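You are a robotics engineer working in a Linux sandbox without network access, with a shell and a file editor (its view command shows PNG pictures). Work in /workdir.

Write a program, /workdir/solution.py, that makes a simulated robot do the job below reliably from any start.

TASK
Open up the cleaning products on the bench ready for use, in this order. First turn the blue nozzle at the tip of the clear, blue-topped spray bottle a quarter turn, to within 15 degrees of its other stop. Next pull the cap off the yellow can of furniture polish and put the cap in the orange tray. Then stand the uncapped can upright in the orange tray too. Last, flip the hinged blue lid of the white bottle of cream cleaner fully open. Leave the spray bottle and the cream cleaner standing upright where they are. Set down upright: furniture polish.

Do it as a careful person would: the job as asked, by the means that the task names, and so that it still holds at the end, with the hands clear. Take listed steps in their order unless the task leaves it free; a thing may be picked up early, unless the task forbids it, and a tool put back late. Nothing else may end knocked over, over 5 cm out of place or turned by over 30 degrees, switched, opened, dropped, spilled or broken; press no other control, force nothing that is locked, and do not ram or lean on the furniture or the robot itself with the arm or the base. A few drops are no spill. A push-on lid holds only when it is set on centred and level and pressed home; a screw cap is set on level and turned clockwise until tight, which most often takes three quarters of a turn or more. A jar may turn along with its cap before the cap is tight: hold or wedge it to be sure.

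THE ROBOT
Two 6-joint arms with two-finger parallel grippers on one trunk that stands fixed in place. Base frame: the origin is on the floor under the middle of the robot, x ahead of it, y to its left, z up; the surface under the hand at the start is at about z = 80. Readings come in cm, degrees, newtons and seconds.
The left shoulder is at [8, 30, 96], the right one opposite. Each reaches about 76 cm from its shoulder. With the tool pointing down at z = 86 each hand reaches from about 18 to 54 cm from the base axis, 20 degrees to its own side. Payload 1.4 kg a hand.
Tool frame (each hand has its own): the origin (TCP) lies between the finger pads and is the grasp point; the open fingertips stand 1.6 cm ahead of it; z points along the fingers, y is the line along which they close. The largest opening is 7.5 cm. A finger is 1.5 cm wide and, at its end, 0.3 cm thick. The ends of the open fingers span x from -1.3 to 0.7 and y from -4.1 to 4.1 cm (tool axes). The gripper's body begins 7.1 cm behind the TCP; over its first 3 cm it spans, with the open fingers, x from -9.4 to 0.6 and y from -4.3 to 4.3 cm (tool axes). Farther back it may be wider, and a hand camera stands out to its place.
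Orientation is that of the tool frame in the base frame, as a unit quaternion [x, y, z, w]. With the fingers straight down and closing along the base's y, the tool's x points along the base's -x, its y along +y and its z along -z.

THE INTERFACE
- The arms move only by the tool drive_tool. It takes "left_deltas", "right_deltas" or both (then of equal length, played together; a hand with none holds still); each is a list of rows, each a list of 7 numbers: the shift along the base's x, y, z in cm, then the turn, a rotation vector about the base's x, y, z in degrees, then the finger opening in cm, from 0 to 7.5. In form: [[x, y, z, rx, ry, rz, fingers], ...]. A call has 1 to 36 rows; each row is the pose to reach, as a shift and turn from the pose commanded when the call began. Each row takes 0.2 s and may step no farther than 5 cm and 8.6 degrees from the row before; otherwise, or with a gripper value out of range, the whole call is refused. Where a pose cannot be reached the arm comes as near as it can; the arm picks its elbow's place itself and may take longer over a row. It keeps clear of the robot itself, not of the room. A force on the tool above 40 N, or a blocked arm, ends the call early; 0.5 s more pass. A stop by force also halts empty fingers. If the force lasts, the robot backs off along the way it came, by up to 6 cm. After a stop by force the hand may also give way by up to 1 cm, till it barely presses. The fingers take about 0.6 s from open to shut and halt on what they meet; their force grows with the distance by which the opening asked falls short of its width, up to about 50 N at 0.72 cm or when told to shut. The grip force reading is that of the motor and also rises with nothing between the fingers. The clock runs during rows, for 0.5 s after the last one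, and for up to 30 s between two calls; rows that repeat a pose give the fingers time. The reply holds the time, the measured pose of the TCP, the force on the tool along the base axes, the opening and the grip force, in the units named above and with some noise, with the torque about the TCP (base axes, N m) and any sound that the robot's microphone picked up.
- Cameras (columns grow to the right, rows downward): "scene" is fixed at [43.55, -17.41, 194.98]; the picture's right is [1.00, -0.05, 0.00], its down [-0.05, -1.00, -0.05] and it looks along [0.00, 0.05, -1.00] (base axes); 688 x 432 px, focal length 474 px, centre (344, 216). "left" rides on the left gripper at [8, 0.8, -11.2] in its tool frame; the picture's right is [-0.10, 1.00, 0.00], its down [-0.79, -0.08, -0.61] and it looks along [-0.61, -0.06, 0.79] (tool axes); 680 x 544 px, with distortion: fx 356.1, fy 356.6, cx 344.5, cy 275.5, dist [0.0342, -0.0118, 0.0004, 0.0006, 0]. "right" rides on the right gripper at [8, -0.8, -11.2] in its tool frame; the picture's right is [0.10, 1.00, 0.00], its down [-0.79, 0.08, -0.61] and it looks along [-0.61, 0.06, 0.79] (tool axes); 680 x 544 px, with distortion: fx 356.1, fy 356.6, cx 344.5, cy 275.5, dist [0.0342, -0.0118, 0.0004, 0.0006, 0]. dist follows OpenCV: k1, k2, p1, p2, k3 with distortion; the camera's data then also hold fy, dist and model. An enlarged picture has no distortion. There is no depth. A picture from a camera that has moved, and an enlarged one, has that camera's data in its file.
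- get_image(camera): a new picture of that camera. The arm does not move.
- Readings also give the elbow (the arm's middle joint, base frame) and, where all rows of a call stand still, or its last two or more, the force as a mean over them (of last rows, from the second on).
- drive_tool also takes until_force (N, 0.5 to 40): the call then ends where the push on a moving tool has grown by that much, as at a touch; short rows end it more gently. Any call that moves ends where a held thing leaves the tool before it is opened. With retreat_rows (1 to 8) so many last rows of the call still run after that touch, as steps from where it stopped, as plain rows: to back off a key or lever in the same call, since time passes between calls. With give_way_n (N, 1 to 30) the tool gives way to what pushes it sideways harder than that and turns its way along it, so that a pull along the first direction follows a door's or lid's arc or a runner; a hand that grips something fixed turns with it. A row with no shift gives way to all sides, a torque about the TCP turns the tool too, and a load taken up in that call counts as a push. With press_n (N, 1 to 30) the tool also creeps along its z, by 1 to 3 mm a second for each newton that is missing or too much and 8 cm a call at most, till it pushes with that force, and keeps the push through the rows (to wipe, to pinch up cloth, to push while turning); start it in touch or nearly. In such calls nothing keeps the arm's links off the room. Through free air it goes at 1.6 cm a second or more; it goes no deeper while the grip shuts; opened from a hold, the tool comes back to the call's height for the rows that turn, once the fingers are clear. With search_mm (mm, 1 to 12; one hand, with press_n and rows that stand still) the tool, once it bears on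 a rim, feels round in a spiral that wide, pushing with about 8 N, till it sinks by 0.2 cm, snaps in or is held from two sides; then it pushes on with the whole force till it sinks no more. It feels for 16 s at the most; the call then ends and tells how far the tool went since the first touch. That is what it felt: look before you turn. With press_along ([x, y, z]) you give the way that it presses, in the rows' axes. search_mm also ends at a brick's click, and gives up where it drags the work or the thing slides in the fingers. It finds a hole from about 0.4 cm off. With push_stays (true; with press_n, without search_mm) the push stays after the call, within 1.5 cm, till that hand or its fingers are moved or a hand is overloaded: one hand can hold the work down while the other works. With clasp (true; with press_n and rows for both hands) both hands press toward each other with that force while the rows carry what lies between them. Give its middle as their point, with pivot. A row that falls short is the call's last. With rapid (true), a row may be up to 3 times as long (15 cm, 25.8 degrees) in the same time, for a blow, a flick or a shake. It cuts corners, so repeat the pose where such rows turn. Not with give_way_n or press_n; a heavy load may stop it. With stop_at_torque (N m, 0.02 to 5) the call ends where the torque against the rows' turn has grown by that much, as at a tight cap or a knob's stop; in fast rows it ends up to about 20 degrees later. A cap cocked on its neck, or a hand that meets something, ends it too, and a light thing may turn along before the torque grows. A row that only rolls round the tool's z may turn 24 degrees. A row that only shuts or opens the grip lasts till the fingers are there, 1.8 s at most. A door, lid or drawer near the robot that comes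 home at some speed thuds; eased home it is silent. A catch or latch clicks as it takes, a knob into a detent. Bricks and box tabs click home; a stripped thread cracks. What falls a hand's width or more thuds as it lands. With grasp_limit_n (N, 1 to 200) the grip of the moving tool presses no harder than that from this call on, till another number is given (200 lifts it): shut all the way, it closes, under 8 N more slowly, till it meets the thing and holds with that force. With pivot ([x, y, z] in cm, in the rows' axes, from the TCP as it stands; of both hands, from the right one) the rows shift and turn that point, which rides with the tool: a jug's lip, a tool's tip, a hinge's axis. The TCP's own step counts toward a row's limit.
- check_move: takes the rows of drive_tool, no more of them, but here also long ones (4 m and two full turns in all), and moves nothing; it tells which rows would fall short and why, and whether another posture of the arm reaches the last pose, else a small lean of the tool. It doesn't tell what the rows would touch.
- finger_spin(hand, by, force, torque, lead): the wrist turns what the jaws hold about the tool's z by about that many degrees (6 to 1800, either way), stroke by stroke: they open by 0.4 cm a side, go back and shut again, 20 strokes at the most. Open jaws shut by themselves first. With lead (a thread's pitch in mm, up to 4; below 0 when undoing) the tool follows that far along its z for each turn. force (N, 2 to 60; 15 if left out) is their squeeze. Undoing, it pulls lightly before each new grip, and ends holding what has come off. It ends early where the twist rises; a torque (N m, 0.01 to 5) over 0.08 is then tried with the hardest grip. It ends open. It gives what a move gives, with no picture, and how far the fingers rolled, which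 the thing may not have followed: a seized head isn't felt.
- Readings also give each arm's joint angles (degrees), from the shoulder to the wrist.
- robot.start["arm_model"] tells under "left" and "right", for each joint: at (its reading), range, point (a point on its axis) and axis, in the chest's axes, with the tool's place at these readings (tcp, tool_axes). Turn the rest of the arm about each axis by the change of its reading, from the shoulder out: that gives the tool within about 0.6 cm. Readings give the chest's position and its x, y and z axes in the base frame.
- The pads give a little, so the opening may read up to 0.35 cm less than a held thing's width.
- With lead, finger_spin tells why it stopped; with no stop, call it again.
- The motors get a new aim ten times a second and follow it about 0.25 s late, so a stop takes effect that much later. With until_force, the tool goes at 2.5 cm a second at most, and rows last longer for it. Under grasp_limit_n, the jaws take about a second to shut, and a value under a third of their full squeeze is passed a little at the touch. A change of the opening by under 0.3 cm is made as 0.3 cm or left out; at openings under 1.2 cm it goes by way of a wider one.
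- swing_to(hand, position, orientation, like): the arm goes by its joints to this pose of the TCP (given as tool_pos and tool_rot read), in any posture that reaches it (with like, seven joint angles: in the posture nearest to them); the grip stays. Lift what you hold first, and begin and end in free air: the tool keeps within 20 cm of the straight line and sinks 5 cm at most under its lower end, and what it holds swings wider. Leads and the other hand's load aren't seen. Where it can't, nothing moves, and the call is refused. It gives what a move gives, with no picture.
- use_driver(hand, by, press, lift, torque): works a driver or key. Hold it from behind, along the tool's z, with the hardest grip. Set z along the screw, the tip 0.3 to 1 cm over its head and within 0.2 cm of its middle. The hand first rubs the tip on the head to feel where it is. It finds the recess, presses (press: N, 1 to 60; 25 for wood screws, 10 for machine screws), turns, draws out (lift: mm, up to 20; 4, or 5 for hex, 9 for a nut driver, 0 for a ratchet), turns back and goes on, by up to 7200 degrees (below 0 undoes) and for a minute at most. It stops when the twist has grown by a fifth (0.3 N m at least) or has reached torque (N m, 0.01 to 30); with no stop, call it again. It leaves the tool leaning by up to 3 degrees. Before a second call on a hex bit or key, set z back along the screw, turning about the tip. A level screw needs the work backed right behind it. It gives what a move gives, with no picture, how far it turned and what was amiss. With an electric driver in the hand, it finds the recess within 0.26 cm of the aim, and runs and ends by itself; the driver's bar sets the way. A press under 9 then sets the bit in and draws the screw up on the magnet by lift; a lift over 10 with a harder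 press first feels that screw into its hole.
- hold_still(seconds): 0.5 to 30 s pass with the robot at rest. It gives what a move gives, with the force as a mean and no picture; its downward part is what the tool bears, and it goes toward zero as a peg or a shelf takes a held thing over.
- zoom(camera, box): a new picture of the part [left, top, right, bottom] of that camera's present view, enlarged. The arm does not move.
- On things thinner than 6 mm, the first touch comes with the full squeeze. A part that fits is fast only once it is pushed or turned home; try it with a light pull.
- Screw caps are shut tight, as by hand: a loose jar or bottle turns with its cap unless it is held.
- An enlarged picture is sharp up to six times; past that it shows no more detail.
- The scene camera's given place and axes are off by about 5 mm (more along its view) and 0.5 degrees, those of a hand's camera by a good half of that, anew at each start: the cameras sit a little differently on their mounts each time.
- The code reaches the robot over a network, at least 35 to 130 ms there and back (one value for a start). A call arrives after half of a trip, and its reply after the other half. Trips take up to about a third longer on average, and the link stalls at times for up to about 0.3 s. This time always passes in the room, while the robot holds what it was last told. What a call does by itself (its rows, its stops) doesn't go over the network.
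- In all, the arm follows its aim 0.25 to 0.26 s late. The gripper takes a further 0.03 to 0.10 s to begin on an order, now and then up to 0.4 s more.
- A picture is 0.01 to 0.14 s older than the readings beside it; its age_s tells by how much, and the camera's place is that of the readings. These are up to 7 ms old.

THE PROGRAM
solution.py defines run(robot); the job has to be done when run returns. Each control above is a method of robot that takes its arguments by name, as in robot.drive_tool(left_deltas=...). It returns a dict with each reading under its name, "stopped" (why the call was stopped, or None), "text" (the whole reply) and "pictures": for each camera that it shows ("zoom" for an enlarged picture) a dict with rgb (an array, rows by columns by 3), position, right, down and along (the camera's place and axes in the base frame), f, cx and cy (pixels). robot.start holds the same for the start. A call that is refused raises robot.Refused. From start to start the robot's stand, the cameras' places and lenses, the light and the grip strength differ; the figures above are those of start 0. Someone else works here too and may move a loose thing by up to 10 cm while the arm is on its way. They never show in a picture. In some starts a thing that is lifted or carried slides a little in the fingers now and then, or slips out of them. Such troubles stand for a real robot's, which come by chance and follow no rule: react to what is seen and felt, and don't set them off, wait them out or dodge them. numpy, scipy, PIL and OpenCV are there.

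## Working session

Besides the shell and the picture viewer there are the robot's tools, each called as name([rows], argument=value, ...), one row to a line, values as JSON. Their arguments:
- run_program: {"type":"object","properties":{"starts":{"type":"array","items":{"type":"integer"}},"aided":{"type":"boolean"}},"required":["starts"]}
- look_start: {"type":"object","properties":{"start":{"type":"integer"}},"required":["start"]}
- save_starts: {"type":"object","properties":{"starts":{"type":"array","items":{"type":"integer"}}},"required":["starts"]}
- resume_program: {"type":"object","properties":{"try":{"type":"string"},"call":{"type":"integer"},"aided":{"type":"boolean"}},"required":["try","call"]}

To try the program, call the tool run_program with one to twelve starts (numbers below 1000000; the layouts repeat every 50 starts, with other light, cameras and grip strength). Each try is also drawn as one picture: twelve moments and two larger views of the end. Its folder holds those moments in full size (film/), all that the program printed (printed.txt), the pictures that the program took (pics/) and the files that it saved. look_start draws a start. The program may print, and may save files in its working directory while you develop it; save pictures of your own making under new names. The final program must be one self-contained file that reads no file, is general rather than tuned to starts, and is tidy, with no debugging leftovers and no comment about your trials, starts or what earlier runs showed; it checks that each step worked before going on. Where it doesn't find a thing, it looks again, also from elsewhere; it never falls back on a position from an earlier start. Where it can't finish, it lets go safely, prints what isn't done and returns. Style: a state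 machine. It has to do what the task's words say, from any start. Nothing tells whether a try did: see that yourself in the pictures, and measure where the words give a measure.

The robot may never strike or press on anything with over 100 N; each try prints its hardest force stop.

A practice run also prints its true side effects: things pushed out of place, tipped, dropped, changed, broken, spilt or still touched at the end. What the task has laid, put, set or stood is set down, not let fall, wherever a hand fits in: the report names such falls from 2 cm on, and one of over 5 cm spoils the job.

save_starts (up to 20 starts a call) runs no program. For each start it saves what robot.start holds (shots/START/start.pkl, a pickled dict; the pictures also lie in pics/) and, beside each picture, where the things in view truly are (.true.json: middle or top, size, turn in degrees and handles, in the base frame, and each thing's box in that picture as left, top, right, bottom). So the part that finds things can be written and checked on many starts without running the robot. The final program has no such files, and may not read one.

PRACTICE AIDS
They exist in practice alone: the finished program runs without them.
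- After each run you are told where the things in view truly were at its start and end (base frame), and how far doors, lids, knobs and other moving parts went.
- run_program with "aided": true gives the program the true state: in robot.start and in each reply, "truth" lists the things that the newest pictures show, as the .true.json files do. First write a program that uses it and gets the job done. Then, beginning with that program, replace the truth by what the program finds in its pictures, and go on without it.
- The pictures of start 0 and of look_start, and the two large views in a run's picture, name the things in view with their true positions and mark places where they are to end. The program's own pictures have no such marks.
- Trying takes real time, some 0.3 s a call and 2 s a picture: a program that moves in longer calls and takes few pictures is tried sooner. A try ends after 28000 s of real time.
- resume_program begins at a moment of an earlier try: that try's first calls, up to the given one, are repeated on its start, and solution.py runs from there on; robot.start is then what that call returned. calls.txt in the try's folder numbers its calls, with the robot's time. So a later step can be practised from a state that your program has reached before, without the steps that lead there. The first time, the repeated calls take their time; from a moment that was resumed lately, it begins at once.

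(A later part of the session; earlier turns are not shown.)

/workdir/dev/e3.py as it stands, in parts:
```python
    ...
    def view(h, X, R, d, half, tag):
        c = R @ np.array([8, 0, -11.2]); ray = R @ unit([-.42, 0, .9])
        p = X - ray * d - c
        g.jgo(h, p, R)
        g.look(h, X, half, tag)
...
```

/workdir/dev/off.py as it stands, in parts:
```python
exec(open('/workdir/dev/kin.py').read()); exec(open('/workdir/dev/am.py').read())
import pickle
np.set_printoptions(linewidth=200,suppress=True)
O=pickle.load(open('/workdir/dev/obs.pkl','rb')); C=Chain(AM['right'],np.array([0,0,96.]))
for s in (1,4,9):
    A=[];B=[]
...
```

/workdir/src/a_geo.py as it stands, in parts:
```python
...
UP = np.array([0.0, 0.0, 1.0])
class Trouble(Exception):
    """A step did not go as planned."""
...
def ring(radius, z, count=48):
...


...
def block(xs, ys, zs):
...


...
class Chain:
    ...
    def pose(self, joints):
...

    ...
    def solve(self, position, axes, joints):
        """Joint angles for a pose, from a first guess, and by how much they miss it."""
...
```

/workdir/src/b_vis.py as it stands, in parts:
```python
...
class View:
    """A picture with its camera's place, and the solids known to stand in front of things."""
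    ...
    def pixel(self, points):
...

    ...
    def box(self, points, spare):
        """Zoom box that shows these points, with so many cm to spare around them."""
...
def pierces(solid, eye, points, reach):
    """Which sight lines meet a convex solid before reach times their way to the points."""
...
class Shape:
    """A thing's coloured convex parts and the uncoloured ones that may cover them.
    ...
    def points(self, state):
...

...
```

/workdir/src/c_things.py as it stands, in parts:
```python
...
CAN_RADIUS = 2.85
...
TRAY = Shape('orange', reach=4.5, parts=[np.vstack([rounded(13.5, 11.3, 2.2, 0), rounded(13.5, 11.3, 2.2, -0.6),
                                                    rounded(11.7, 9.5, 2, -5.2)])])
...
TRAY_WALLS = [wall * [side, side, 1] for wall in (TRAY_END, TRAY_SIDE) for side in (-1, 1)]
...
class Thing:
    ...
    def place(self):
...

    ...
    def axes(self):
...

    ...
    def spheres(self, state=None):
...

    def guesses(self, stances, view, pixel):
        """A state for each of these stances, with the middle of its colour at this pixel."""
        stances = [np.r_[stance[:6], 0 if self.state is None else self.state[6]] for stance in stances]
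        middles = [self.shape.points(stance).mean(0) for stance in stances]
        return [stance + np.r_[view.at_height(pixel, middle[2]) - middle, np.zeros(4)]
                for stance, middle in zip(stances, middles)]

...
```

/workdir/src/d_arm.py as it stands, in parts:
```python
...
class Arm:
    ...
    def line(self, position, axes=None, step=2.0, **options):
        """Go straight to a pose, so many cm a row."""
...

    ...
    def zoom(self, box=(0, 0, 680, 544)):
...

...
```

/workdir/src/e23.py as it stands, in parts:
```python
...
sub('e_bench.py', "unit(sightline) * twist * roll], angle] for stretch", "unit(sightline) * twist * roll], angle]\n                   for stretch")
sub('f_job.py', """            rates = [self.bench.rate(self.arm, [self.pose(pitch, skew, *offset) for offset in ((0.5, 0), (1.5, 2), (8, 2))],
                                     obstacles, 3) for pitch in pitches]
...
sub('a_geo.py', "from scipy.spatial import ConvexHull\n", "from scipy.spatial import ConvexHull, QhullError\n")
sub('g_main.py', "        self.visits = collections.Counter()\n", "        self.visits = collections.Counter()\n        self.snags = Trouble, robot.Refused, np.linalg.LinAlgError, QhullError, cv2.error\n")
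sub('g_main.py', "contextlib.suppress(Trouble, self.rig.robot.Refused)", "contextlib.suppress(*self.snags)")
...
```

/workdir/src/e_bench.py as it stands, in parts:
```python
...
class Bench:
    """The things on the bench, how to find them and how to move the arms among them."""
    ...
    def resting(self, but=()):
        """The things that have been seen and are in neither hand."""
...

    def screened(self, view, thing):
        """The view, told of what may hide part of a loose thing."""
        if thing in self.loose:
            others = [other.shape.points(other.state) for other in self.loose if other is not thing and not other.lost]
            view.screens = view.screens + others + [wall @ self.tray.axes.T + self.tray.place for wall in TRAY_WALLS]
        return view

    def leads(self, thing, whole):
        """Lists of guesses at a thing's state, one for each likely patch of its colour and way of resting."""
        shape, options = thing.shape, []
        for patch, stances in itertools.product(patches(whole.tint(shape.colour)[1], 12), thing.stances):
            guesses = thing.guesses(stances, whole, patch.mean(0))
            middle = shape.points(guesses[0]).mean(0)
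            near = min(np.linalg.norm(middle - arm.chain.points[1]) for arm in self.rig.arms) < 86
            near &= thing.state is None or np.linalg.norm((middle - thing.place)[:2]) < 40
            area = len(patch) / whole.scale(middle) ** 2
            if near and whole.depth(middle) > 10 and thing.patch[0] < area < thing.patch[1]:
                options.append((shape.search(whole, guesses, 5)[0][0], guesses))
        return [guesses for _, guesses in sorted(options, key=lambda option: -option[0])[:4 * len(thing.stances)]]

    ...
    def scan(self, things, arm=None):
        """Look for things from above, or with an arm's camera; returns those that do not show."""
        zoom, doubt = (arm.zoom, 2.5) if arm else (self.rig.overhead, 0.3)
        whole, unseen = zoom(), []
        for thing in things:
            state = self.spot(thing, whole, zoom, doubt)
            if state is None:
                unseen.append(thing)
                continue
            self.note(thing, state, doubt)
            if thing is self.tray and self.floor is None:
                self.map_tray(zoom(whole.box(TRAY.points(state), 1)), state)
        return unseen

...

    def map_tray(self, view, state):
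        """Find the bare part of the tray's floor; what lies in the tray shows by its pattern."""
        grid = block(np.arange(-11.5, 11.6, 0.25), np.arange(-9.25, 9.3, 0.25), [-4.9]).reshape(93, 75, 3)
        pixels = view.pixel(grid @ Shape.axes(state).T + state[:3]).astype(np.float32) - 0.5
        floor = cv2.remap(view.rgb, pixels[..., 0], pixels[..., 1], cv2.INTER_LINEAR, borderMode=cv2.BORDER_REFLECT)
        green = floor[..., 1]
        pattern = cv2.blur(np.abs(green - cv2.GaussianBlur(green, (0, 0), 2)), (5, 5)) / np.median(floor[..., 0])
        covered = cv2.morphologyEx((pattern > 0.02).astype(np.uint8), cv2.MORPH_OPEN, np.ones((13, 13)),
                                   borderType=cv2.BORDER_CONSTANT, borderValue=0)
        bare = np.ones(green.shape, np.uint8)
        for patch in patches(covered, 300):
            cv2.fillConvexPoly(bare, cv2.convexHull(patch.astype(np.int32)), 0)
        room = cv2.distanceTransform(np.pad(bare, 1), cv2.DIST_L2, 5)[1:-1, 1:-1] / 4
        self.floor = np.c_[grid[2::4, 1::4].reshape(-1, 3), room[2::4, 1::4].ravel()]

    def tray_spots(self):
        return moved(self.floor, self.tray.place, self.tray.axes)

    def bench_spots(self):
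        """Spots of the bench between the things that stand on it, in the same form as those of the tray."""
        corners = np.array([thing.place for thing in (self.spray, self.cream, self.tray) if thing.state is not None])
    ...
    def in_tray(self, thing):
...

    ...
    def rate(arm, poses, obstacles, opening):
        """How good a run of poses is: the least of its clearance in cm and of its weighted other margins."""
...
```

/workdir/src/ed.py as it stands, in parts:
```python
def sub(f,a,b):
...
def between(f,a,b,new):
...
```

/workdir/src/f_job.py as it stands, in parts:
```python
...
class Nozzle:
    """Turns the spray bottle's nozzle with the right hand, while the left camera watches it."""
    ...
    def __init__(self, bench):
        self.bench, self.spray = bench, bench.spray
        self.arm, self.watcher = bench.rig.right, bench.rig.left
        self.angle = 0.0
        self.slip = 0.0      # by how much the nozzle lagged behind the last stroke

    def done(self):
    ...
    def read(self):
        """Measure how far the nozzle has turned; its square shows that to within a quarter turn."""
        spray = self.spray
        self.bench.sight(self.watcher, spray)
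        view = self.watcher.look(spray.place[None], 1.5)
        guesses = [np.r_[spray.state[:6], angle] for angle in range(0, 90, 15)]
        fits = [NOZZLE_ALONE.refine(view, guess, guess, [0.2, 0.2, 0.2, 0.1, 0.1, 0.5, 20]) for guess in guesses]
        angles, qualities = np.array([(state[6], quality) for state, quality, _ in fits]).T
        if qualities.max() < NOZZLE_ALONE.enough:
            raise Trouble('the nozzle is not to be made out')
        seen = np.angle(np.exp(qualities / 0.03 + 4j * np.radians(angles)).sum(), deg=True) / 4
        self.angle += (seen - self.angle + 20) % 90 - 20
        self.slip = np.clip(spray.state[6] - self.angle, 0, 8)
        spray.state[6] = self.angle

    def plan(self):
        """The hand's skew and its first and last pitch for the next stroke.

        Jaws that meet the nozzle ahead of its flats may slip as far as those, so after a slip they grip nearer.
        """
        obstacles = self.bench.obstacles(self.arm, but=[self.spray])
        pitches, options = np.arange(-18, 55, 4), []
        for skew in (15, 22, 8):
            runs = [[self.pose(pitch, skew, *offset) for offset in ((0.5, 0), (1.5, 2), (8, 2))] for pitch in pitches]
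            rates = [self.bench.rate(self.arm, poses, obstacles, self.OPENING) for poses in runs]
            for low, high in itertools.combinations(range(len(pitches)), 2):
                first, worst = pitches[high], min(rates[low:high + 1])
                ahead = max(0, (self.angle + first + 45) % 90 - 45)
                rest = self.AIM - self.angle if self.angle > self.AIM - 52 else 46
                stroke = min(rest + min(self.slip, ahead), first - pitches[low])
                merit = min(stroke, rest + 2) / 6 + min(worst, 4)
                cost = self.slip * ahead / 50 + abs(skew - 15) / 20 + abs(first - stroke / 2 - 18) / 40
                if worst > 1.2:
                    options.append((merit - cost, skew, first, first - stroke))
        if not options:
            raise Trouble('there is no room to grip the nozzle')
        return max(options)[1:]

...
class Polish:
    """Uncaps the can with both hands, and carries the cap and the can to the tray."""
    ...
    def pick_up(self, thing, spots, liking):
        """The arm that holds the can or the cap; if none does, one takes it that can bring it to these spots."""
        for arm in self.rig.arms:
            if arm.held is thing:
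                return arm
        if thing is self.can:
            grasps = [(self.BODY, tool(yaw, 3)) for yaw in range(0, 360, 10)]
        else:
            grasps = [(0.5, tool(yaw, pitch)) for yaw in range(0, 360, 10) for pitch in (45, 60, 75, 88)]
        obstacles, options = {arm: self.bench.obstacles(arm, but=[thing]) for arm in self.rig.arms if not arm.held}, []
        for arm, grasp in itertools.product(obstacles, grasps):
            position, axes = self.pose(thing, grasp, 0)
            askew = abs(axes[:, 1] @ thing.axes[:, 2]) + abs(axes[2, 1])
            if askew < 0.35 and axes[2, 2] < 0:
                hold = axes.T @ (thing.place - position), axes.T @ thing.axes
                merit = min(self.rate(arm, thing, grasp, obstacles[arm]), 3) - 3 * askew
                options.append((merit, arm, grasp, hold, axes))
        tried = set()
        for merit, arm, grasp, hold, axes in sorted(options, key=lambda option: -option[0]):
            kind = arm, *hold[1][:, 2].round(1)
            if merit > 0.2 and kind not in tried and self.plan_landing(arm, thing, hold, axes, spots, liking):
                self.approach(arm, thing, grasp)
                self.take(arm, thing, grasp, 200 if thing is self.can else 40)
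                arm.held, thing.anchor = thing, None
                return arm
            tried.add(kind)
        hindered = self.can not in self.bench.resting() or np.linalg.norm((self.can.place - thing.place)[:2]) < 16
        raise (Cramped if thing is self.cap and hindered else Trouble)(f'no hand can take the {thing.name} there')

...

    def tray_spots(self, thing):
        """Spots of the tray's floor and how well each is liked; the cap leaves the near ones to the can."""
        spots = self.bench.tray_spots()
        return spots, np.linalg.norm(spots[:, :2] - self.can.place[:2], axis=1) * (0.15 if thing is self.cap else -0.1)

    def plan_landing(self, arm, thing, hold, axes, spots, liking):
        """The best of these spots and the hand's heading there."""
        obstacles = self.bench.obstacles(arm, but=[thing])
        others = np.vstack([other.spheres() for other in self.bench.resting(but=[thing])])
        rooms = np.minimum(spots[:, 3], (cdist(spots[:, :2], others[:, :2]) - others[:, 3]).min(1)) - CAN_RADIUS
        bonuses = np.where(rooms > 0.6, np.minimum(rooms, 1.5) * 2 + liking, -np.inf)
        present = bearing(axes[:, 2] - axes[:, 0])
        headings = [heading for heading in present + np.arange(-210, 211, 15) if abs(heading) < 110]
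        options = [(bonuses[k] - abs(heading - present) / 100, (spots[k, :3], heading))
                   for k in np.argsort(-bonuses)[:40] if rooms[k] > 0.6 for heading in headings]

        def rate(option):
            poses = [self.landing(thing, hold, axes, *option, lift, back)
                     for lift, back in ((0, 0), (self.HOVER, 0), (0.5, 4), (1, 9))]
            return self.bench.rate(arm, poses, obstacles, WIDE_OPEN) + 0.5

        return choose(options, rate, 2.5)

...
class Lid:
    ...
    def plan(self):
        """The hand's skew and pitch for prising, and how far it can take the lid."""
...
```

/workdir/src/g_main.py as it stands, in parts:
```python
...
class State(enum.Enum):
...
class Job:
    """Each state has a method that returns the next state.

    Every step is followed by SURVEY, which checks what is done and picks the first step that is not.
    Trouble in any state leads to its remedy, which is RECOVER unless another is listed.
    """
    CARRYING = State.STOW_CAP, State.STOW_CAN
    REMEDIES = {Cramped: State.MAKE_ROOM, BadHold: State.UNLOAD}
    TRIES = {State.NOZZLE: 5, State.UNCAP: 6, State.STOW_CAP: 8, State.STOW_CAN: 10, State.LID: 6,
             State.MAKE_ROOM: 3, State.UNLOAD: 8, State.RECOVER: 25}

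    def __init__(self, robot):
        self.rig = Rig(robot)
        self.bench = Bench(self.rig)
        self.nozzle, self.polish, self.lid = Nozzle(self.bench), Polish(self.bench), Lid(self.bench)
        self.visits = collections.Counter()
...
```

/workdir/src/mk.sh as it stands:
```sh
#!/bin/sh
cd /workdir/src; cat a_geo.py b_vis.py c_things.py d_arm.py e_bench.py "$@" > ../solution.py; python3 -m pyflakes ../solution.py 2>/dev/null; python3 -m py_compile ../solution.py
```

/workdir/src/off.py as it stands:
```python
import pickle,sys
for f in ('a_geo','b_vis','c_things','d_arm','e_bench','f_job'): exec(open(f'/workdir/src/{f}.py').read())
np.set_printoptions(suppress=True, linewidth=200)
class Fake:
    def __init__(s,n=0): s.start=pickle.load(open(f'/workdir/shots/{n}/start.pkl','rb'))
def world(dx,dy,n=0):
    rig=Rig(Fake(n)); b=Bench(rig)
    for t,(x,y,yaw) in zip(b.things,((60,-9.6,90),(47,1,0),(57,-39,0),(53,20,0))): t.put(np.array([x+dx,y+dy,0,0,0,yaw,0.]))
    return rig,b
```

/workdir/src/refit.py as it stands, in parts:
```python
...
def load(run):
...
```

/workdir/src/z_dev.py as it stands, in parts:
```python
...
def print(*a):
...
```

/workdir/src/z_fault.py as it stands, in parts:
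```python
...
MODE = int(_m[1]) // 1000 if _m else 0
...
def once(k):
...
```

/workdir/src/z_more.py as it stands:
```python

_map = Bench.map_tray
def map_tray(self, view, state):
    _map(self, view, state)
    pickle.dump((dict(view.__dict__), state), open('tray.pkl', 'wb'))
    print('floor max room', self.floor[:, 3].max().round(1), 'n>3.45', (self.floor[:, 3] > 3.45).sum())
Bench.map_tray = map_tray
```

```bash
cd /workdir; for s in 20100 20914 20831; do echo == $s; grep -E "plan \[|read " runs/060_start$s/out.txt | awk '/plan/{p=$0} /read/{print p, $0}' | head -24; done; cat src/t37.py; cat src/z_noz1.py; cat src/a_geo.py | sed -n 1,80p
```

```text
== 20100
   read -0.2(0.0)
  plan [22 50 14]   read 35.0(35.4)
  plan [22 50 14]   read 71.9(70.4)
  plan [15.  38.  20.9]   read 79.3(79.1)
  plan [22 22 14]   read 80.6(80.6)
  plan [22 22 14]   read 81.2(81.3)
== 20914
   read -0.1(0.0)
  plan [22 50 14]   read 37.0(37.0)
  plan [22 50 10]   read 77.3(77.4)
  plan [15.  30.  18.3]   read 88.1(88.1)
== 20831
   read 0.8(0.0)
  plan [22 34 10]   read 23.1(22.9)
  plan [22 34 14]   read 42.8(43.2)
  plan [22 34 14]   read 73.9(72.7)
  plan [22.  30.  14.9]   read 83.5(81.3)
  plan [22 22 14]   read 84.5(82.9)
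import os; os.environ['OPENBLAS_NUM_THREADS']='1'
exec(open('/workdir/src/off.py').read())
P=np.arange(-10,59,4); print(' '*16,*['%4d'%p for p in P])
for dx,dy in ((0,0),(5,0),(-5,5),(5,5),(5,10)):
    rig,b=world(dx,dy); rig.left.motors=lambda: rig.left.solve(*Bench.PARKED['left'])[0]
    n=Nozzle(b); ob=b.obstacles(n.arm,but=[b.spray])
    for off in ((0.5,0),(1.5,2),(8,2),(8,0)):
        print('%2d %2d %-10s'%(dx,dy,off),*['%4.1f'%max(-1,min(9,b.rate(n.arm,[n.pose(p,22,*off)],ob,3))) for p in P])

# dev only: log the bottle through a stroke
def peek(label, arm, want=None):
    DEV['rig'].picture('left'); T = DEV['truth']
    n, h = T.get('blue nozzle', {}), T.get('spray head', {})
    print('PEEK', label, n.get('centre'), n.get('now'), h.get('yaw'), h.get('tilt'), None if want is None else (arm.pose()[0] - want[0]).round(1), arm.reading('gripper_width'))
def stroke(self):
    bench, arm, spray = self.bench, self.arm, self.spray
    skew, first, last = self.plan()
    arm.grip(3.0, rows=1)
    bench.travel(arm, arm.solve(*self.pose((first + last) / 2, skew, 11, 1))[0])
    bench.sight(arm, spray)
    skew, first, last = self.plan()
    for back in (8, 3.8):
        arm.settle(*self.pose(first, skew, back), within=0.3)
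        bench.resight(arm, spray)
    arm.settle(*self.pose(first, skew), step=1)
    if not 0.9 < arm.grip(0, grasp_limit_n=40) < 1.9:
        raise Trouble('the fingers missed the nozzle')
    for part in np.array_split(np.linspace(first, last, 16)[1:], 3):
        arm.follow([self.pose(pitch, skew) for pitch in part])
    peek('pitch %.0f-%.0f' % (first, last), arm, self.pose(part[-1], skew))
    arm.grip(3.0, rows=5)
    aside, axes = self.pose(last, skew, 0.5, 2.6)
    arm.nudge(np.cross(axes[:, 2], np.cross(aside - arm.pose()[0], axes[:, 2])), rows=3)
    peek('aside', arm, self.pose(last, skew, 0.5, 2.2))
    arm.line(*self.pose(last, skew, 9, 2), step=1)
    spray.put(np.r_[spray.state[:6], self.angle + first - last], doubt=1.5)
Nozzle.stroke = stroke
Job.uncap = lambda self: State.END
"""Open a spray bottle's nozzle, a can of polish and a cream cleaner's flip lid.

Things are found in the scene camera and measured again with the camera of the hand that
works on them, by fitting their outlines. Each measurement also calibrates that arm's joints.
Lengths are in cm, angles in degrees and forces in newtons, all in the base frame.
"""
import collections
import contextlib
import enum
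import itertools

import cv2
import numpy as np
from scipy.linalg import block_diag
from scipy.optimize import least_squares
from scipy.spatial import ConvexHull, QhullError
from scipy.spatial.distance import cdist
from scipy.spatial.transform import Rotation

BENCH = 80.0
UP = np.array([0.0, 0.0, 1.0])


class Trouble(Exception):
    """A step did not go as planned."""


class Cramped(Trouble):
    """The hands have no room for a step while the can stands where it does."""


class BadHold(Trouble):
    """A load has to be set down and taken anew."""


# ---------------------------------------------------------------- geometry

def turn(vector):
    """Rotation matrix of a rotation vector."""
    return Rotation.from_rotvec(np.array(vector, float), degrees=True).as_matrix()


def turn_of(matrix):
    """Rotation vector of a rotation matrix."""
    return Rotation.from_matrix(matrix).as_rotvec(degrees=True)


def unit(vector):
    return np.asarray(vector, float) / np.linalg.norm(vector)


def bearing(vector):
    return np.degrees(np.arctan2(vector[1], vector[0]))


def tilt(start, end):
    """Rotation vector of the least turn from one direction to another."""
    across = np.cross(start, end)
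    size = np.linalg.norm(across)
    return across / max(size, 1e-9) * np.degrees(np.arctan2(size, np.dot(start, end)))


def tool(yaw, pitch, roll=0.0):
    """Tool axes for fingers that point toward yaw and pitch below level; at roll 0 the jaws are level."""
    return turn([0, 0, yaw]) @ turn([0, 90 + pitch, 0]) @ turn([0, 0, roll])


def ring(radius, z, count=48):
    angles = np.arange(count) * 2 * np.pi / count
    return np.c_[radius * np.cos(angles), radius * np.sin(angles), np.full(count, z)]


def lathe(*profile):
    return np.vstack([ring(radius, z) for radius, z in profile])


def block(xs, ys, zs):
    return np.array(list(itertools.product(xs, ys, zs)), float)
```

```bash
cd /workdir/src; time python3 t37.py; sed -n 80,170p a_geo.py; cat ed.py; cat ../dev/brief.py
```

```text
                  -10   -6   -2    2    6   10   14   18   22   26   30   34   38   42   46   50   54   58
 0  0 (0.5, 0)    2.4  2.5  2.7  3.0  3.5  4.0  4.6  5.3  6.0  6.7  7.3  8.0  8.6  9.0  9.0  9.0  4.9 -1.0
 0  0 (1.5, 2)    0.6  0.7  1.1  1.6  2.3  3.1  3.9  4.7  5.5  6.4  7.1  7.8  8.4  9.0  9.0  8.3  2.5 -1.0
 0  0 (8, 2)      2.7  3.1  3.6  4.3  5.1  5.9  6.9  7.7  8.6  9.0  9.0  9.0  9.0  9.0  9.0  9.0  2.5 -1.0
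 0  0 (8, 0)      4.3  4.9  5.3  5.8  6.5  7.2  8.0  8.8  9.0  9.0  9.0  9.0  9.0  9.0  9.0  9.0  4.8 -1.0
 5  0 (0.5, 0)    2.4  2.5  2.7  3.0  3.5  4.0  4.6  5.3  6.0  6.7  7.3  8.0  8.6  8.0  2.3 -1.0 -1.0 -1.0
 5  0 (1.5, 2)    0.6  0.7  1.1  1.6  2.3  3.1  3.9  4.7  5.5  6.4  7.1  7.8  8.4  7.1 -1.0 -1.0 -1.0 -1.0
 5  0 (8, 2)      2.7  3.1  3.6  4.3  5.1  5.9  6.9  7.7  8.6  9.0  9.0  9.0  9.0  9.0  5.8 -1.0 -1.0 -1.0
 5  0 (8, 0)      4.6  4.9  5.3  5.8  6.5  7.2  8.0  8.8  9.0  9.0  9.0  9.0  9.0  9.0  7.4 -1.0 -1.0 -1.0
-5  5 (0.5, 0)    2.4  2.5  2.7  3.0  3.5  4.0  4.6  5.3  6.0  6.7  7.3  8.0  8.6  9.0  9.0  9.0  9.0  5.8
-5  5 (1.5, 2)    0.6  0.7  1.1  1.6  2.3  3.1  3.9  4.7  5.5  6.4  7.1  7.8  8.4  9.0  9.0  9.0  8.1  2.4
-5  5 (8, 2)      2.7  3.1  3.6  4.3  5.1  5.9  6.9  7.7  8.6  9.0  9.0  9.0  9.0  9.0  9.0  9.0  7.8 -1.0
-5  5 (8, 0)      3.7  4.9  5.3  5.8  6.5  7.2  8.0  8.8  9.0  9.0  9.0  9.0  9.0  9.0  9.0  9.0  8.4  3.6
 5  5 (0.5, 0)    2.4  2.5  2.7  3.0  3.5  4.0  4.6  5.3  6.0  6.7  7.3  8.0  7.4  1.4 -1.0 -1.0 -1.0 -1.0
 5  5 (1.5, 2)    0.6  0.7  1.1  1.6  2.3  3.1  3.9  4.7  5.5  6.4  7.1  7.8  6.2 -1.0 -1.0 -1.0 -1.0 -1.0
 5  5 (8, 2)      2.7  3.1  3.6  4.3  5.1  5.9  6.9  7.7  8.6  9.0  9.0  9.0  9.0  7.0 -1.0 -1.0 -1.0 -1.0
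 5  5 (8, 0)      4.6  4.9  5.3  5.8  6.5  7.2  8.0  8.8  9.0  9.0  9.0  9.0  9.0  8.9  1.7 -1.0 -1.0 -1.0
 5 10 (0.5, 0)    2.4  2.5  2.7  3.0  3.5  4.0  4.6  5.3  6.0  6.7  7.3  5.0 -1.0 -1.0 -1.0 -1.0 -1.0 -1.0
 5 10 (1.5, 2)    0.6  0.7  1.1  1.6  2.3  3.1  3.9  4.7  5.5  6.4  7.1  2.9 -1.0 -1.0 -1.0 -1.0 -1.0 -1.0
 5 10 (8, 2)      2.7  3.1  3.6  4.3  5.1  5.9  6.9  7.7  8.6  9.0  9.0  9.0  6.5 -1.0 -1.0 -1.0 -1.0 -1.0
 5 10 (8, 0)      4.6  4.9  5.3  5.8  6.5  7.2  8.0  8.8  9.0  9.0  9.0  9.0  9.0  2.4 -1.0 -1.0 -1.0 -1.0

def slab(profile, half_width):
    return np.array([[x, y, z] for x, z in profile for y in (-half_width, half_width)], float)


def rounded(half_x, half_y, corner, z):
    """Outline of a level rectangle with round corners."""
    arc = ring(corner, z, 16) @ turn([0, 0, 11.25]).T
    return arc + np.sign(arc) * [half_x - corner, half_y - corner, 0]


def beads(*knots):
    """Overlapping spheres (x, y, z, radius) along a chain of such spheres."""
    knots = np.array(knots, float)
    runs = [np.linspace(a, b, 2 + int(np.linalg.norm((b - a)[:3]) / max(0.6, 0.4 * (a[3] + b[3]))))
            for a, b in zip(knots, knots[1:])]
    return np.vstack(runs or [knots])


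def moved(spheres, position, axes):
    return np.c_[spheres[:, :3] @ axes.T + position, spheres[:, 3]]


def gap(first, second):
    """Least distance between two sets of spheres."""
    return (cdist(first[:, :3], second[:, :3]) - first[:, 3:] - second[:, 3]).min()


def choose(options, rate, plenty):
    """Of (bonus, option) pairs, the option with the best sum of bonus and rate; None if no rate is over 1."""
    top, choice = -np.inf, None
    for bonus, option in sorted(options, key=lambda pair: -pair[0]):
        if bonus + plenty <= top:
            break
        value = min(plenty, rate(option))
        if value > 1 and bonus + value > top:
            top, choice = bonus + value, option
    return choice


class Chain:
    """Kinematics of one arm."""
    BENT_ELBOW = 22.0

    def __init__(self, model, chest):
        self.used = [i for i, axis in enumerate(model['axis']) if np.linalg.norm(axis) > 0.5]
        self.at = np.array(model['at'])[self.used]
        self.low, self.high = np.array(model['range'])[self.used].T
        self.low[2] = self.BENT_ELBOW
        self.points = np.array(model['point'])[self.used] + chest
        self.axes = np.array([unit(model['axis'][i]) for i in self.used])
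        self.tcp = np.array(model['tcp']) + chest
        self.tool_axes = Rotation.from_matrix(np.array(model['tool_axes']).T).as_matrix()

    def links(self, joints):
        """Tool position, tool axes, and a point on and the direction of each joint's axis."""
        axes, shift, points, directions = np.eye(3), np.zeros(3), [], []
        for point, axis, step in zip(self.points, self.axes, turn(self.axes * (joints - self.at)[:, None])):
            points.append(axes @ point + shift)
            directions.append(axes @ axis)
            shift = shift + axes @ (point - step @ point)
            axes = axes @ step
        return axes @ self.tcp + shift, axes @ self.tool_axes, np.array(points), np.array(directions)

    def pose(self, joints):
        return self.links(joints)[:2]

    def jacobian(self, joints, point=None):
        """Shift of a point that rides with the tool, and the tool's turn, per degree of each joint."""
        tcp, _, points, directions = self.links(joints)
        return np.vstack([np.radians(np.cross(directions, (tcp if point is None else point) - points)).T, directions.T])

    def solve(self, position, axes, joints):
        """Joint angles for a pose, from a first guess, and by how much they miss it."""
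        weights = np.array([1, 1, 1, 0.35, 0.35, 0.35])
        for _ in range(30):
            now, now_axes = self.pose(joints)
            error = np.r_[position - now, turn_of(axes @ now_axes.T)] * weights
            if np.linalg.norm(error) < 0.005:
                break
            slope = self.jacobian(joints) * weights[:, None]
            step = np.linalg.solve(slope.T @ slope + 1.5e-4 * np.eye(6), slope.T @ error)
            joints = np.clip(joints + step * min(1, 25 / np.abs(step).max()), self.low - 8, self.high + 8)
        return joints, np.linalg.norm(error)

    def margin(self, joints):
        return min((joints - self.low).min(), (self.high - joints).min())

def sub(f,a,b):
    s=open(f).read(); assert a in s,(f,a); open(f,'w').write(s.replace(a,b))
def between(f,a,b,new):
    s=open(f).read(); i=s.index(a); j=s.index(b,i); open(f,'w').write(s[:i]+new+s[j:])
import sys,re,glob,subprocess
n=int(sys.argv[1]) if len(sys.argv)>1 else 1
for d in subprocess.check_output(['/workdir/dev/last.sh',str(n)],text=True).split():
    L=open(d+'/out.txt').read().split('\n'); out=[]
    for l in L:
        if l.startswith('STATE'):
            if 'SURVEY' not in l and 'PREPARE' not in l: out.append('|'+l[6:])
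        elif l.startswith('  read') or l.startswith('  look'): out.append(l.split()[1])
        elif l.startswith('align') and 'True' not in l: out.append('ALIGNFAIL')
        elif l.startswith(('Could','Not','The','Trace','  File','  STOPPED','  SAID','DEV')) or 'Error' in l:
            if 'pop' not in l: out.append('<'+l.strip()[:130]+'>')
    q={}
    for l in L:
        m=re.match(r'  fit\d+ (\w+) (left|right) q (\S+) .* d ',l)
        if m: q[m[1]]=min(q.get(m[1],1),float(m[3]))
    print(d.split('/')[-1],' '.join(out),'minq',' '.join(f'{k[:6]}:{v}' for k,v in q.items()))
    lead=[float(l.split()[2]) for l in L if l.startswith('  LEAD')]
    if lead: print('    leads',len(lead),max(lead))
real	0m2.114s
user	0m1.886s
sys	0m0.152s
```

```bash
cd /workdir/src; cp f_job.py f_job_v1.py.bak; cp e_bench.py e_bench_v1.py.bak; cat > e24.py <<'E'
from ed import *
# nozzle
sub('f_job.py', """        self.slip = 0.0      # by how much the nozzle lagged behind the last stroke
""", "")
sub('f_job.py', """        self.slip = np.clip(spray.state[6] - self.angle, 0, 8)
""", "")
between('f_job.py', '''        Jaws that meet the nozzle ahead of its flats may slip''', '''        if not options:
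            raise Trouble('there is no room to grip the nozzle')''', '''        The jaws hold well on the nozzle's flats and on its corners; in between they slip back toward the flats.
        """
        obstacles = self.bench.obstacles(self.arm, but=[self.spray])
        pitches, options = np.arange(-18, 55, 4), []
        rest = self.AIM - self.angle if self.angle > self.AIM - 52 else 44
        for skew in (15, 22, 8):
            runs = [[self.pose(pitch, skew, *offset) for offset in ((0.5, 0), (1.5, 2), (8, 2))] for pitch in pitches]
            rates = [self.bench.rate(self.arm, poses, obstacles, self.OPENING) for poses in runs]
            for low, high in itertools.combinations(range(len(pitches)), 2):
                first, worst = pitches[high], min(rates[low:high + 1])
                phase = (self.angle + first) % 90
                slip = min(phase, 12) if phase < 38 else 0
                stroke = min(rest + slip, first - pitches[low])
                merit = (stroke - slip) / 4 + min(worst, 3)
                cost = slip / 6 + abs(skew - 15) / 20 + abs(first - stroke / 2 - 18) / 40
                if worst > 1.2:
                    options.append((merit - cost, skew, first, first - stroke))
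''')
for f in ('f_job.py', 'z_noz1.py'):
    sub(f, "arm.line(*self.pose(last, skew, 9, 2), step=1)", "arm.line(*self.pose(max(last, 14), skew, 9, 2), step=1)")
# tray
sub('a_geo.py', "from scipy.optimize", "from scipy.ndimage import distance_transform_edt\nfrom scipy.optimize")
sub('a_geo.py', '''class BadHold(Trouble):''', '''class Crowded(Trouble):
    """The can has no room in the tray while the cap lies where it does."""


class BadHold(Trouble):''')
sub('g_main.py', "REMEDIES = {Cramped: State.MAKE_ROOM, BadHold", "REMEDIES = {Cramped: State.MAKE_ROOM, Crowded: State.STOW_CAP, BadHold")
sub('c_things.py', '''    def guesses(self, stances''', '''    def solid(self):
        """Points whose convex hull holds it."""
        return np.vstack([sphere[:3] + sphere[3] * np.vstack([ring(1, 0, 8), UP]) for sphere in self.spheres()])

    def guesses(self, stances''')
between('e_bench.py', "    def screened(", "    def leads(", '''    def walls(self):
        return [wall @ self.tray.axes.T + self.tray.place for wall in TRAY_WALLS]

    def screened(self, view, thing):
        """The view, told of what may hide part of the tray or of a loose thing."""
        if thing is self.tray:
            view.screens = view.screens + [other.solid() for other in self.resting(but=[thing]) if not other.lost]
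        elif thing in self.loose:
            others = [other.shape.points(other.state) for other in self.loose if other is not thing and not other.lost]
            view.screens = view.screens + others + self.walls()
        return view

''')
sub('e_bench.py', "self.map_tray(zoom(whole.box(TRAY.points(state), 1)), state)", "self.map_tray(self.screened(zoom(whole.box(TRAY.points(state), 1)), thing), state)")
between('e_bench.py', "    def map_tray(", "        bare = np.ones", '''    def map_tray(self, view, state):
        """Find the bare part of the tray's floor.

        What lies in the tray shows by its pattern; a hidden place is taken to be like the nearest one in view.
        """
        grid = block(np.arange(-11.5, 11.6, 0.25), np.arange(-9.25, 9.3, 0.25), [-4.9]).reshape(93, 75, 3)
        points, *walls = [part @ Shape.axes(state).T + state[:3] for part in (grid.reshape(-1, 3), *TRAY_WALLS)]
        pixels = view.pixel(points).astype(np.float32)
        hidden = ((pixels < 0) | (pixels > view.size)).any(1)
        for solid in view.screens + walls:
            hidden |= pierces(solid, view.origin, points, 1)
        hidden = cv2.dilate(hidden.reshape(93, 75).astype(np.uint8), np.ones((9, 9)))
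        floor = cv2.remap(view.rgb, pixels.reshape(93, 75, 2) - 0.5, None, cv2.INTER_LINEAR)
        green = floor[..., 1]
        pattern = cv2.blur(np.abs(green - cv2.GaussianBlur(green, (0, 0), 2)), (5, 5))
        nearest = tuple(distance_transform_edt(hidden, return_distances=False, return_indices=True))
        patterned = pattern[nearest] > 0.02 * np.median(floor[nearest][..., 0])
        covered = cv2.morphologyEx(patterned.astype(np.uint8), cv2.MORPH_OPEN, np.ones((13, 13)),
                                   borderType=cv2.BORDER_CONSTANT, borderValue=0)
''')
sub('e_bench.py', '''    def walls(self):
        return [wall @ self.tray.axes.T + self.tray.place for wall in TRAY_WALLS]

''', '')
sub('e_bench.py', "others + self.walls()", "others + [wall @ self.tray.axes.T + self.tray.place for wall in TRAY_WALLS]")
between('f_job.py', "    def tray_spots(", "    def plan_landing(", '''    def tray_spots(self, thing):
        """Spots of the tray's floor and how well each is liked; the cap leaves room for the can, best near it."""
        spots = self.bench.tray_spots()
        distances = np.linalg.norm(spots[:, :2] - self.can.place[:2], axis=1)
        if thing is self.can:
            return spots, -0.1 * distances
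        left_over = np.minimum(spots[:, 3], cdist(spots[:, :2], spots[:, :2]) - CAN_RADIUS).max(1) - CAN_RADIUS
        return spots, 0.15 * distances + 4 * np.minimum(left_over, 1.5)

''')
E
python3 e24.py; cat mk.sh; grep -n "Cramped" f_job.py; cat z_fault.py
```

```text
#!/bin/sh
cd /workdir/src; cat a_geo.py b_vis.py c_things.py d_arm.py e_bench.py "$@" > ../solution.py; python3 -m pyflakes ../solution.py 2>/dev/null; python3 -m py_compile ../solution.py
166:            raise Cramped('there is no room for both hands at the can')
225:        raise (Cramped if thing is self.cap and hindered else Trouble)(f'no hand can take the {thing.name} there')

# dev only: self-made faults, chosen by the start number's thousands
import os, re
_m = re.search(r'start(\d+)', os.getcwd())
MODE = int(_m[1]) // 1000 if _m else 0
print('DEV mode', MODE, os.getcwd())
ONCE = set()
def once(k):
    if k in ONCE: return False
    ONCE.add(k); return True
if 0 < MODE < 100:
    Nozzle.done = lambda self: True
    Lid.done = lambda self: True
def drop(arm):
    arm.rig.readings = arm.rig.robot.drive_tool(**{f'{arm.side}_deltas': [[0, 0, 0, 0, 0, 0, 7.0]] * 6 + [[0, 0, 0, 0, 0, 0, 7.0]] * 2})
    tr(); print('DEV dropped')
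_hoist = Polish.hoist
def hoist(self, arm):
    if MODE in (1, 2) and arm.held is self.can and once('h'):
        pos, ax = arm.pose(); arm.opening = 6.2; arm.grip(6.2)
        arm.line(pos + (4.3 if MODE == 1 else 7.5) * UP + 1.0 * ax[:, 2], step=1); arm.grip(0, grasp_limit_n=200); print('DEV slid', arm.reading('gripper_width'))
        if MODE == 2: raise Trouble('DEV left the tool')
        arm.rise = 1
        arm.line(arm.pose()[0] + 2.5 * UP, step=1); self.check_hold(arm); return
    _hoist(self, arm)
    if MODE == 5 and arm.held is self.cap and once('h'):
        arm.line(arm.pose()[0] - 1.5 * UP, step=1); drop(arm); raise Trouble('DEV left the tool')
Polish.hoist = hoist
_travel = Bench.travel
def travel(self, arm, goal, wanted=3.5):
    share = {3: 0.15, 4: 1.0, 8: 0.4, 9: 0.7}.get(MODE) if arm.held is self.can else {6: 0.35, 7: 0.8}.get(MODE) if arm.held else None
    if share and once('t'):
        p0, p1 = arm.pose(), arm.chain.pose(goal)
        mid = p0[0] + share * (p1[0] - p0[0]); mid[2] = max(mid[2], p0[0][2] - 4) if arm.held is self.cap and share < .5 else mid[2]
        arm.line(mid, step=1.5); drop(arm); raise Trouble('DEV left the tool')
    _travel(self, arm, goal, wanted)
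Bench.travel = travel

_uncap2 = Job.uncap
def uncap2(self):
    if 10 <= MODE < 20 and once('m'):
        b, can = self.bench, self.bench.can
        old = can.state.copy()
        shift = {10: (10, 0), 11: (7, -7), 12: (0, -10), 13: (-5, -8), 14: (9, 3), 15: (-4, 2)}[MODE]
        spots = np.array([[*(old[:2] + shift), BENCH, np.inf]])
        self.polish.carry(can, spots, np.zeros(1)); b.park(self.rig.right); b.park(self.rig.left)
        for a in self.rig.arms: a.sightings = {}
        can.put(old); tr(); print('DEV moved the can')
    return _uncap2(self)
Job.uncap = uncap2
```

```bash
cd /workdir/src; cat > e25.py <<'E'
from ed import *
sub('f_job.py', "        hindered = self.can not in", """        if thing is self.can and self.bench.in_tray(self.cap) and any(option[0] > 0.2 for option in options):
            raise Crowded('there is no room for the can beside its cap')
        hindered = self.can not in""")
open('z_fault.py','a').write('''
_spots = Polish.tray_spots
def tray_spots(self, thing):
    spots, liking = _spots(self, thing)
    if MODE in (30, 31) and thing is self.cap and once('s'):
        left = np.minimum(spots[:, 3], cdist(spots[:, :2], spots[:, :2]) - CAN_RADIUS).max(1) - CAN_RADIUS
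        print('DEV worst left over', left[spots[:, 3] > 3.45].min())
        return spots, -20 * left
    return spots, liking
Polish.tray_spots = tray_spots
''')
open('z_more.py','w').write('''
_map = Bench.map_tray
def map_tray(self, view, state):
    _map(self, view, state)
    pickle.dump((dict(view.__dict__), state), open('tray.pkl', 'wb'))
    print('floor', view.camera, 'max room', self.floor[:, 3].max().round(1), 'n>3.45', (self.floor[:, 3] > 3.45).sum())
    for row in self.floor[:, 3].reshape(23, 19)[::2]: print('    floor', ''.join('#' if r == 0 else 'o' if r > 3.45 else '.' for r in row))
Bench.map_tray = map_tray
''')
E
python3 e25.py
cat > t39.py <<'E'
import os; os.environ['OPENBLAS_NUM_THREADS']='1'
exec(open('/workdir/src/off.py').read())
for dx,dy in ((0,0),(5,0),(-5,5),(5,5),(5,10),(0,5),(-5,10)):
    rig,b=world(dx,dy); rig.left.motors=lambda: rig.left.solve(*Bench.PARKED['left'])[0]
    n=Nozzle(b); out=[]
    for a in (0,25,35,41,45,48,60,66,72,77,80,83):
        n.angle=a; s,f,l=n.plan(); out.append(f'{a}:{f}>{l:.0f}')
    print(dx,dy,*out)
E
python3 t39.py
cat > t40.py <<'E'
exec(open('/workdir/src/refit.py').read().split("if __name__")[0])
for run in sys.argv[1:]:
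    vd,state=pickle.load(open(f'/workdir/runs/{run}/tray.pkl','rb')); view=View.__new__(View); view.__dict__.update(vd)
    rig,b=world(0,0); b.map_tray(view,state)
    print(run,(b.floor[:,3]>3.45).sum())
    for row in b.floor[:, 3].reshape(23, 19)[::2]: print('    floor', ''.join('#' if r == 0 else 'o' if r > 3.45 else '.' for r in row))
E
python3 t40.py 060_start20609 060_start20831
```

```text
0 0 0:54>10 25:54>10 35:54>10 41:50>2 45:46>2 48:42>2 60:30>2 66:50>15 72:18>2 77:54>42 80:50>41 83:46>40
5 0 0:42>2 25:42>2 35:42>2 41:42>2 45:42>2 48:42>2 60:30>2 66:26>2 72:18>2 77:38>14 80:38>17 83:34>16
-5 5 0:54>10 25:54>10 35:54>10 41:50>2 45:46>2 48:42>2 60:30>2 66:50>15 72:18>2 77:54>42 80:50>41 83:46>40
5 5 0:38>2 25:38>2 35:38>2 41:38>2 45:38>2 48:38>2 60:30>2 66:26>2 72:18>2 77:14>2 80:10>2 83:34>16
5 10 0:34>2 25:34>2 35:34>2 41:34>2 45:34>2 48:34>2 60:30>2 66:26>2 72:18>2 77:14>2 80:10>2 83:30>12
0 5 0:46>2 25:46>2 35:46>2 41:46>2 45:46>2 48:42>2 60:30>2 66:26>2 72:18>2 77:38>14 80:38>17 83:46>40
-5 10 0:50>6 25:50>6 35:50>6 41:50>2 45:46>2 48:42>2 60:30>2 66:26>2 72:18>2 77:38>14 80:50>41 83:46>40
060_start20609 53
    floor ...................
    floor ...................
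    floor ...ooooooooooooo...
    floor ...ooooooooooooo...
    floor ...................
    floor ....#######........
    floor ...################
    floor ...################
    floor ...################
    floor ..#################
    floor ..#################
    floor ..#################
060_start20831 44
    floor ...................
    floor ...................
    floor ...ooooooooooooo...
    floor ...........ooooo...
    floor ...................
    floor ...############....
    floor ..#################
    floor ..#################
    floor ..#################
    floor ..#################
    floor ..#################
    floor ..#################
```

```bash
cd /workdir/src; cat > e26.py <<'E'
from ed import *
sub('f_job.py', """                phase = (self.angle + first) % 90
                slip = min(phase, 12) if phase < 38 else 0
""", """                slip = np.interp((self.angle + first) % 90, (0, 15, 30, 38), (0, 15, 15, 0))
""")
sub('f_job.py', "cost = slip / 6 +", "cost = slip / 5 +")
E
python3 e26.py; python3 t39.py; ./mk.sh f_job.py g_main.py z_dev.py z_more.py z_noz1.py
```

```text
0 0 0:54>10 25:54>10 35:54>10 41:50>2 45:46>2 48:42>2 60:30>2 66:26>2 72:18>2 77:50>36 80:50>41 83:46>40
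5 0 0:42>2 25:42>2 35:42>2 41:42>2 45:42>2 48:42>2 60:30>2 66:26>2 72:18>2 77:14>2 80:10>2 83:42>30
-5 5 0:54>10 25:54>10 35:54>10 41:50>2 45:46>2 48:42>2 60:30>2 66:26>2 72:54>33 77:50>36 80:50>41 83:46>40
5 5 0:38>2 25:38>2 35:38>2 41:38>2 45:38>2 48:38>2 60:30>2 66:26>2 72:18>2 77:14>2 80:10>2 83:6>2
5 10 0:34>2 25:34>2 35:34>2 41:34>2 45:34>2 48:34>2 60:30>2 66:26>2 72:18>2 77:14>2 80:10>2 83:6>2
0 5 0:46>2 25:46>2 35:46>2 41:46>2 45:46>2 48:42>2 60:30>2 66:26>2 72:18>2 77:14>2 80:46>33 83:46>40
-5 10 0:50>6 25:50>6 35:50>6 41:50>2 45:46>2 48:42>2 60:30>2 66:26>2 72:18>2 77:50>36 80:50>41 83:46>40
```

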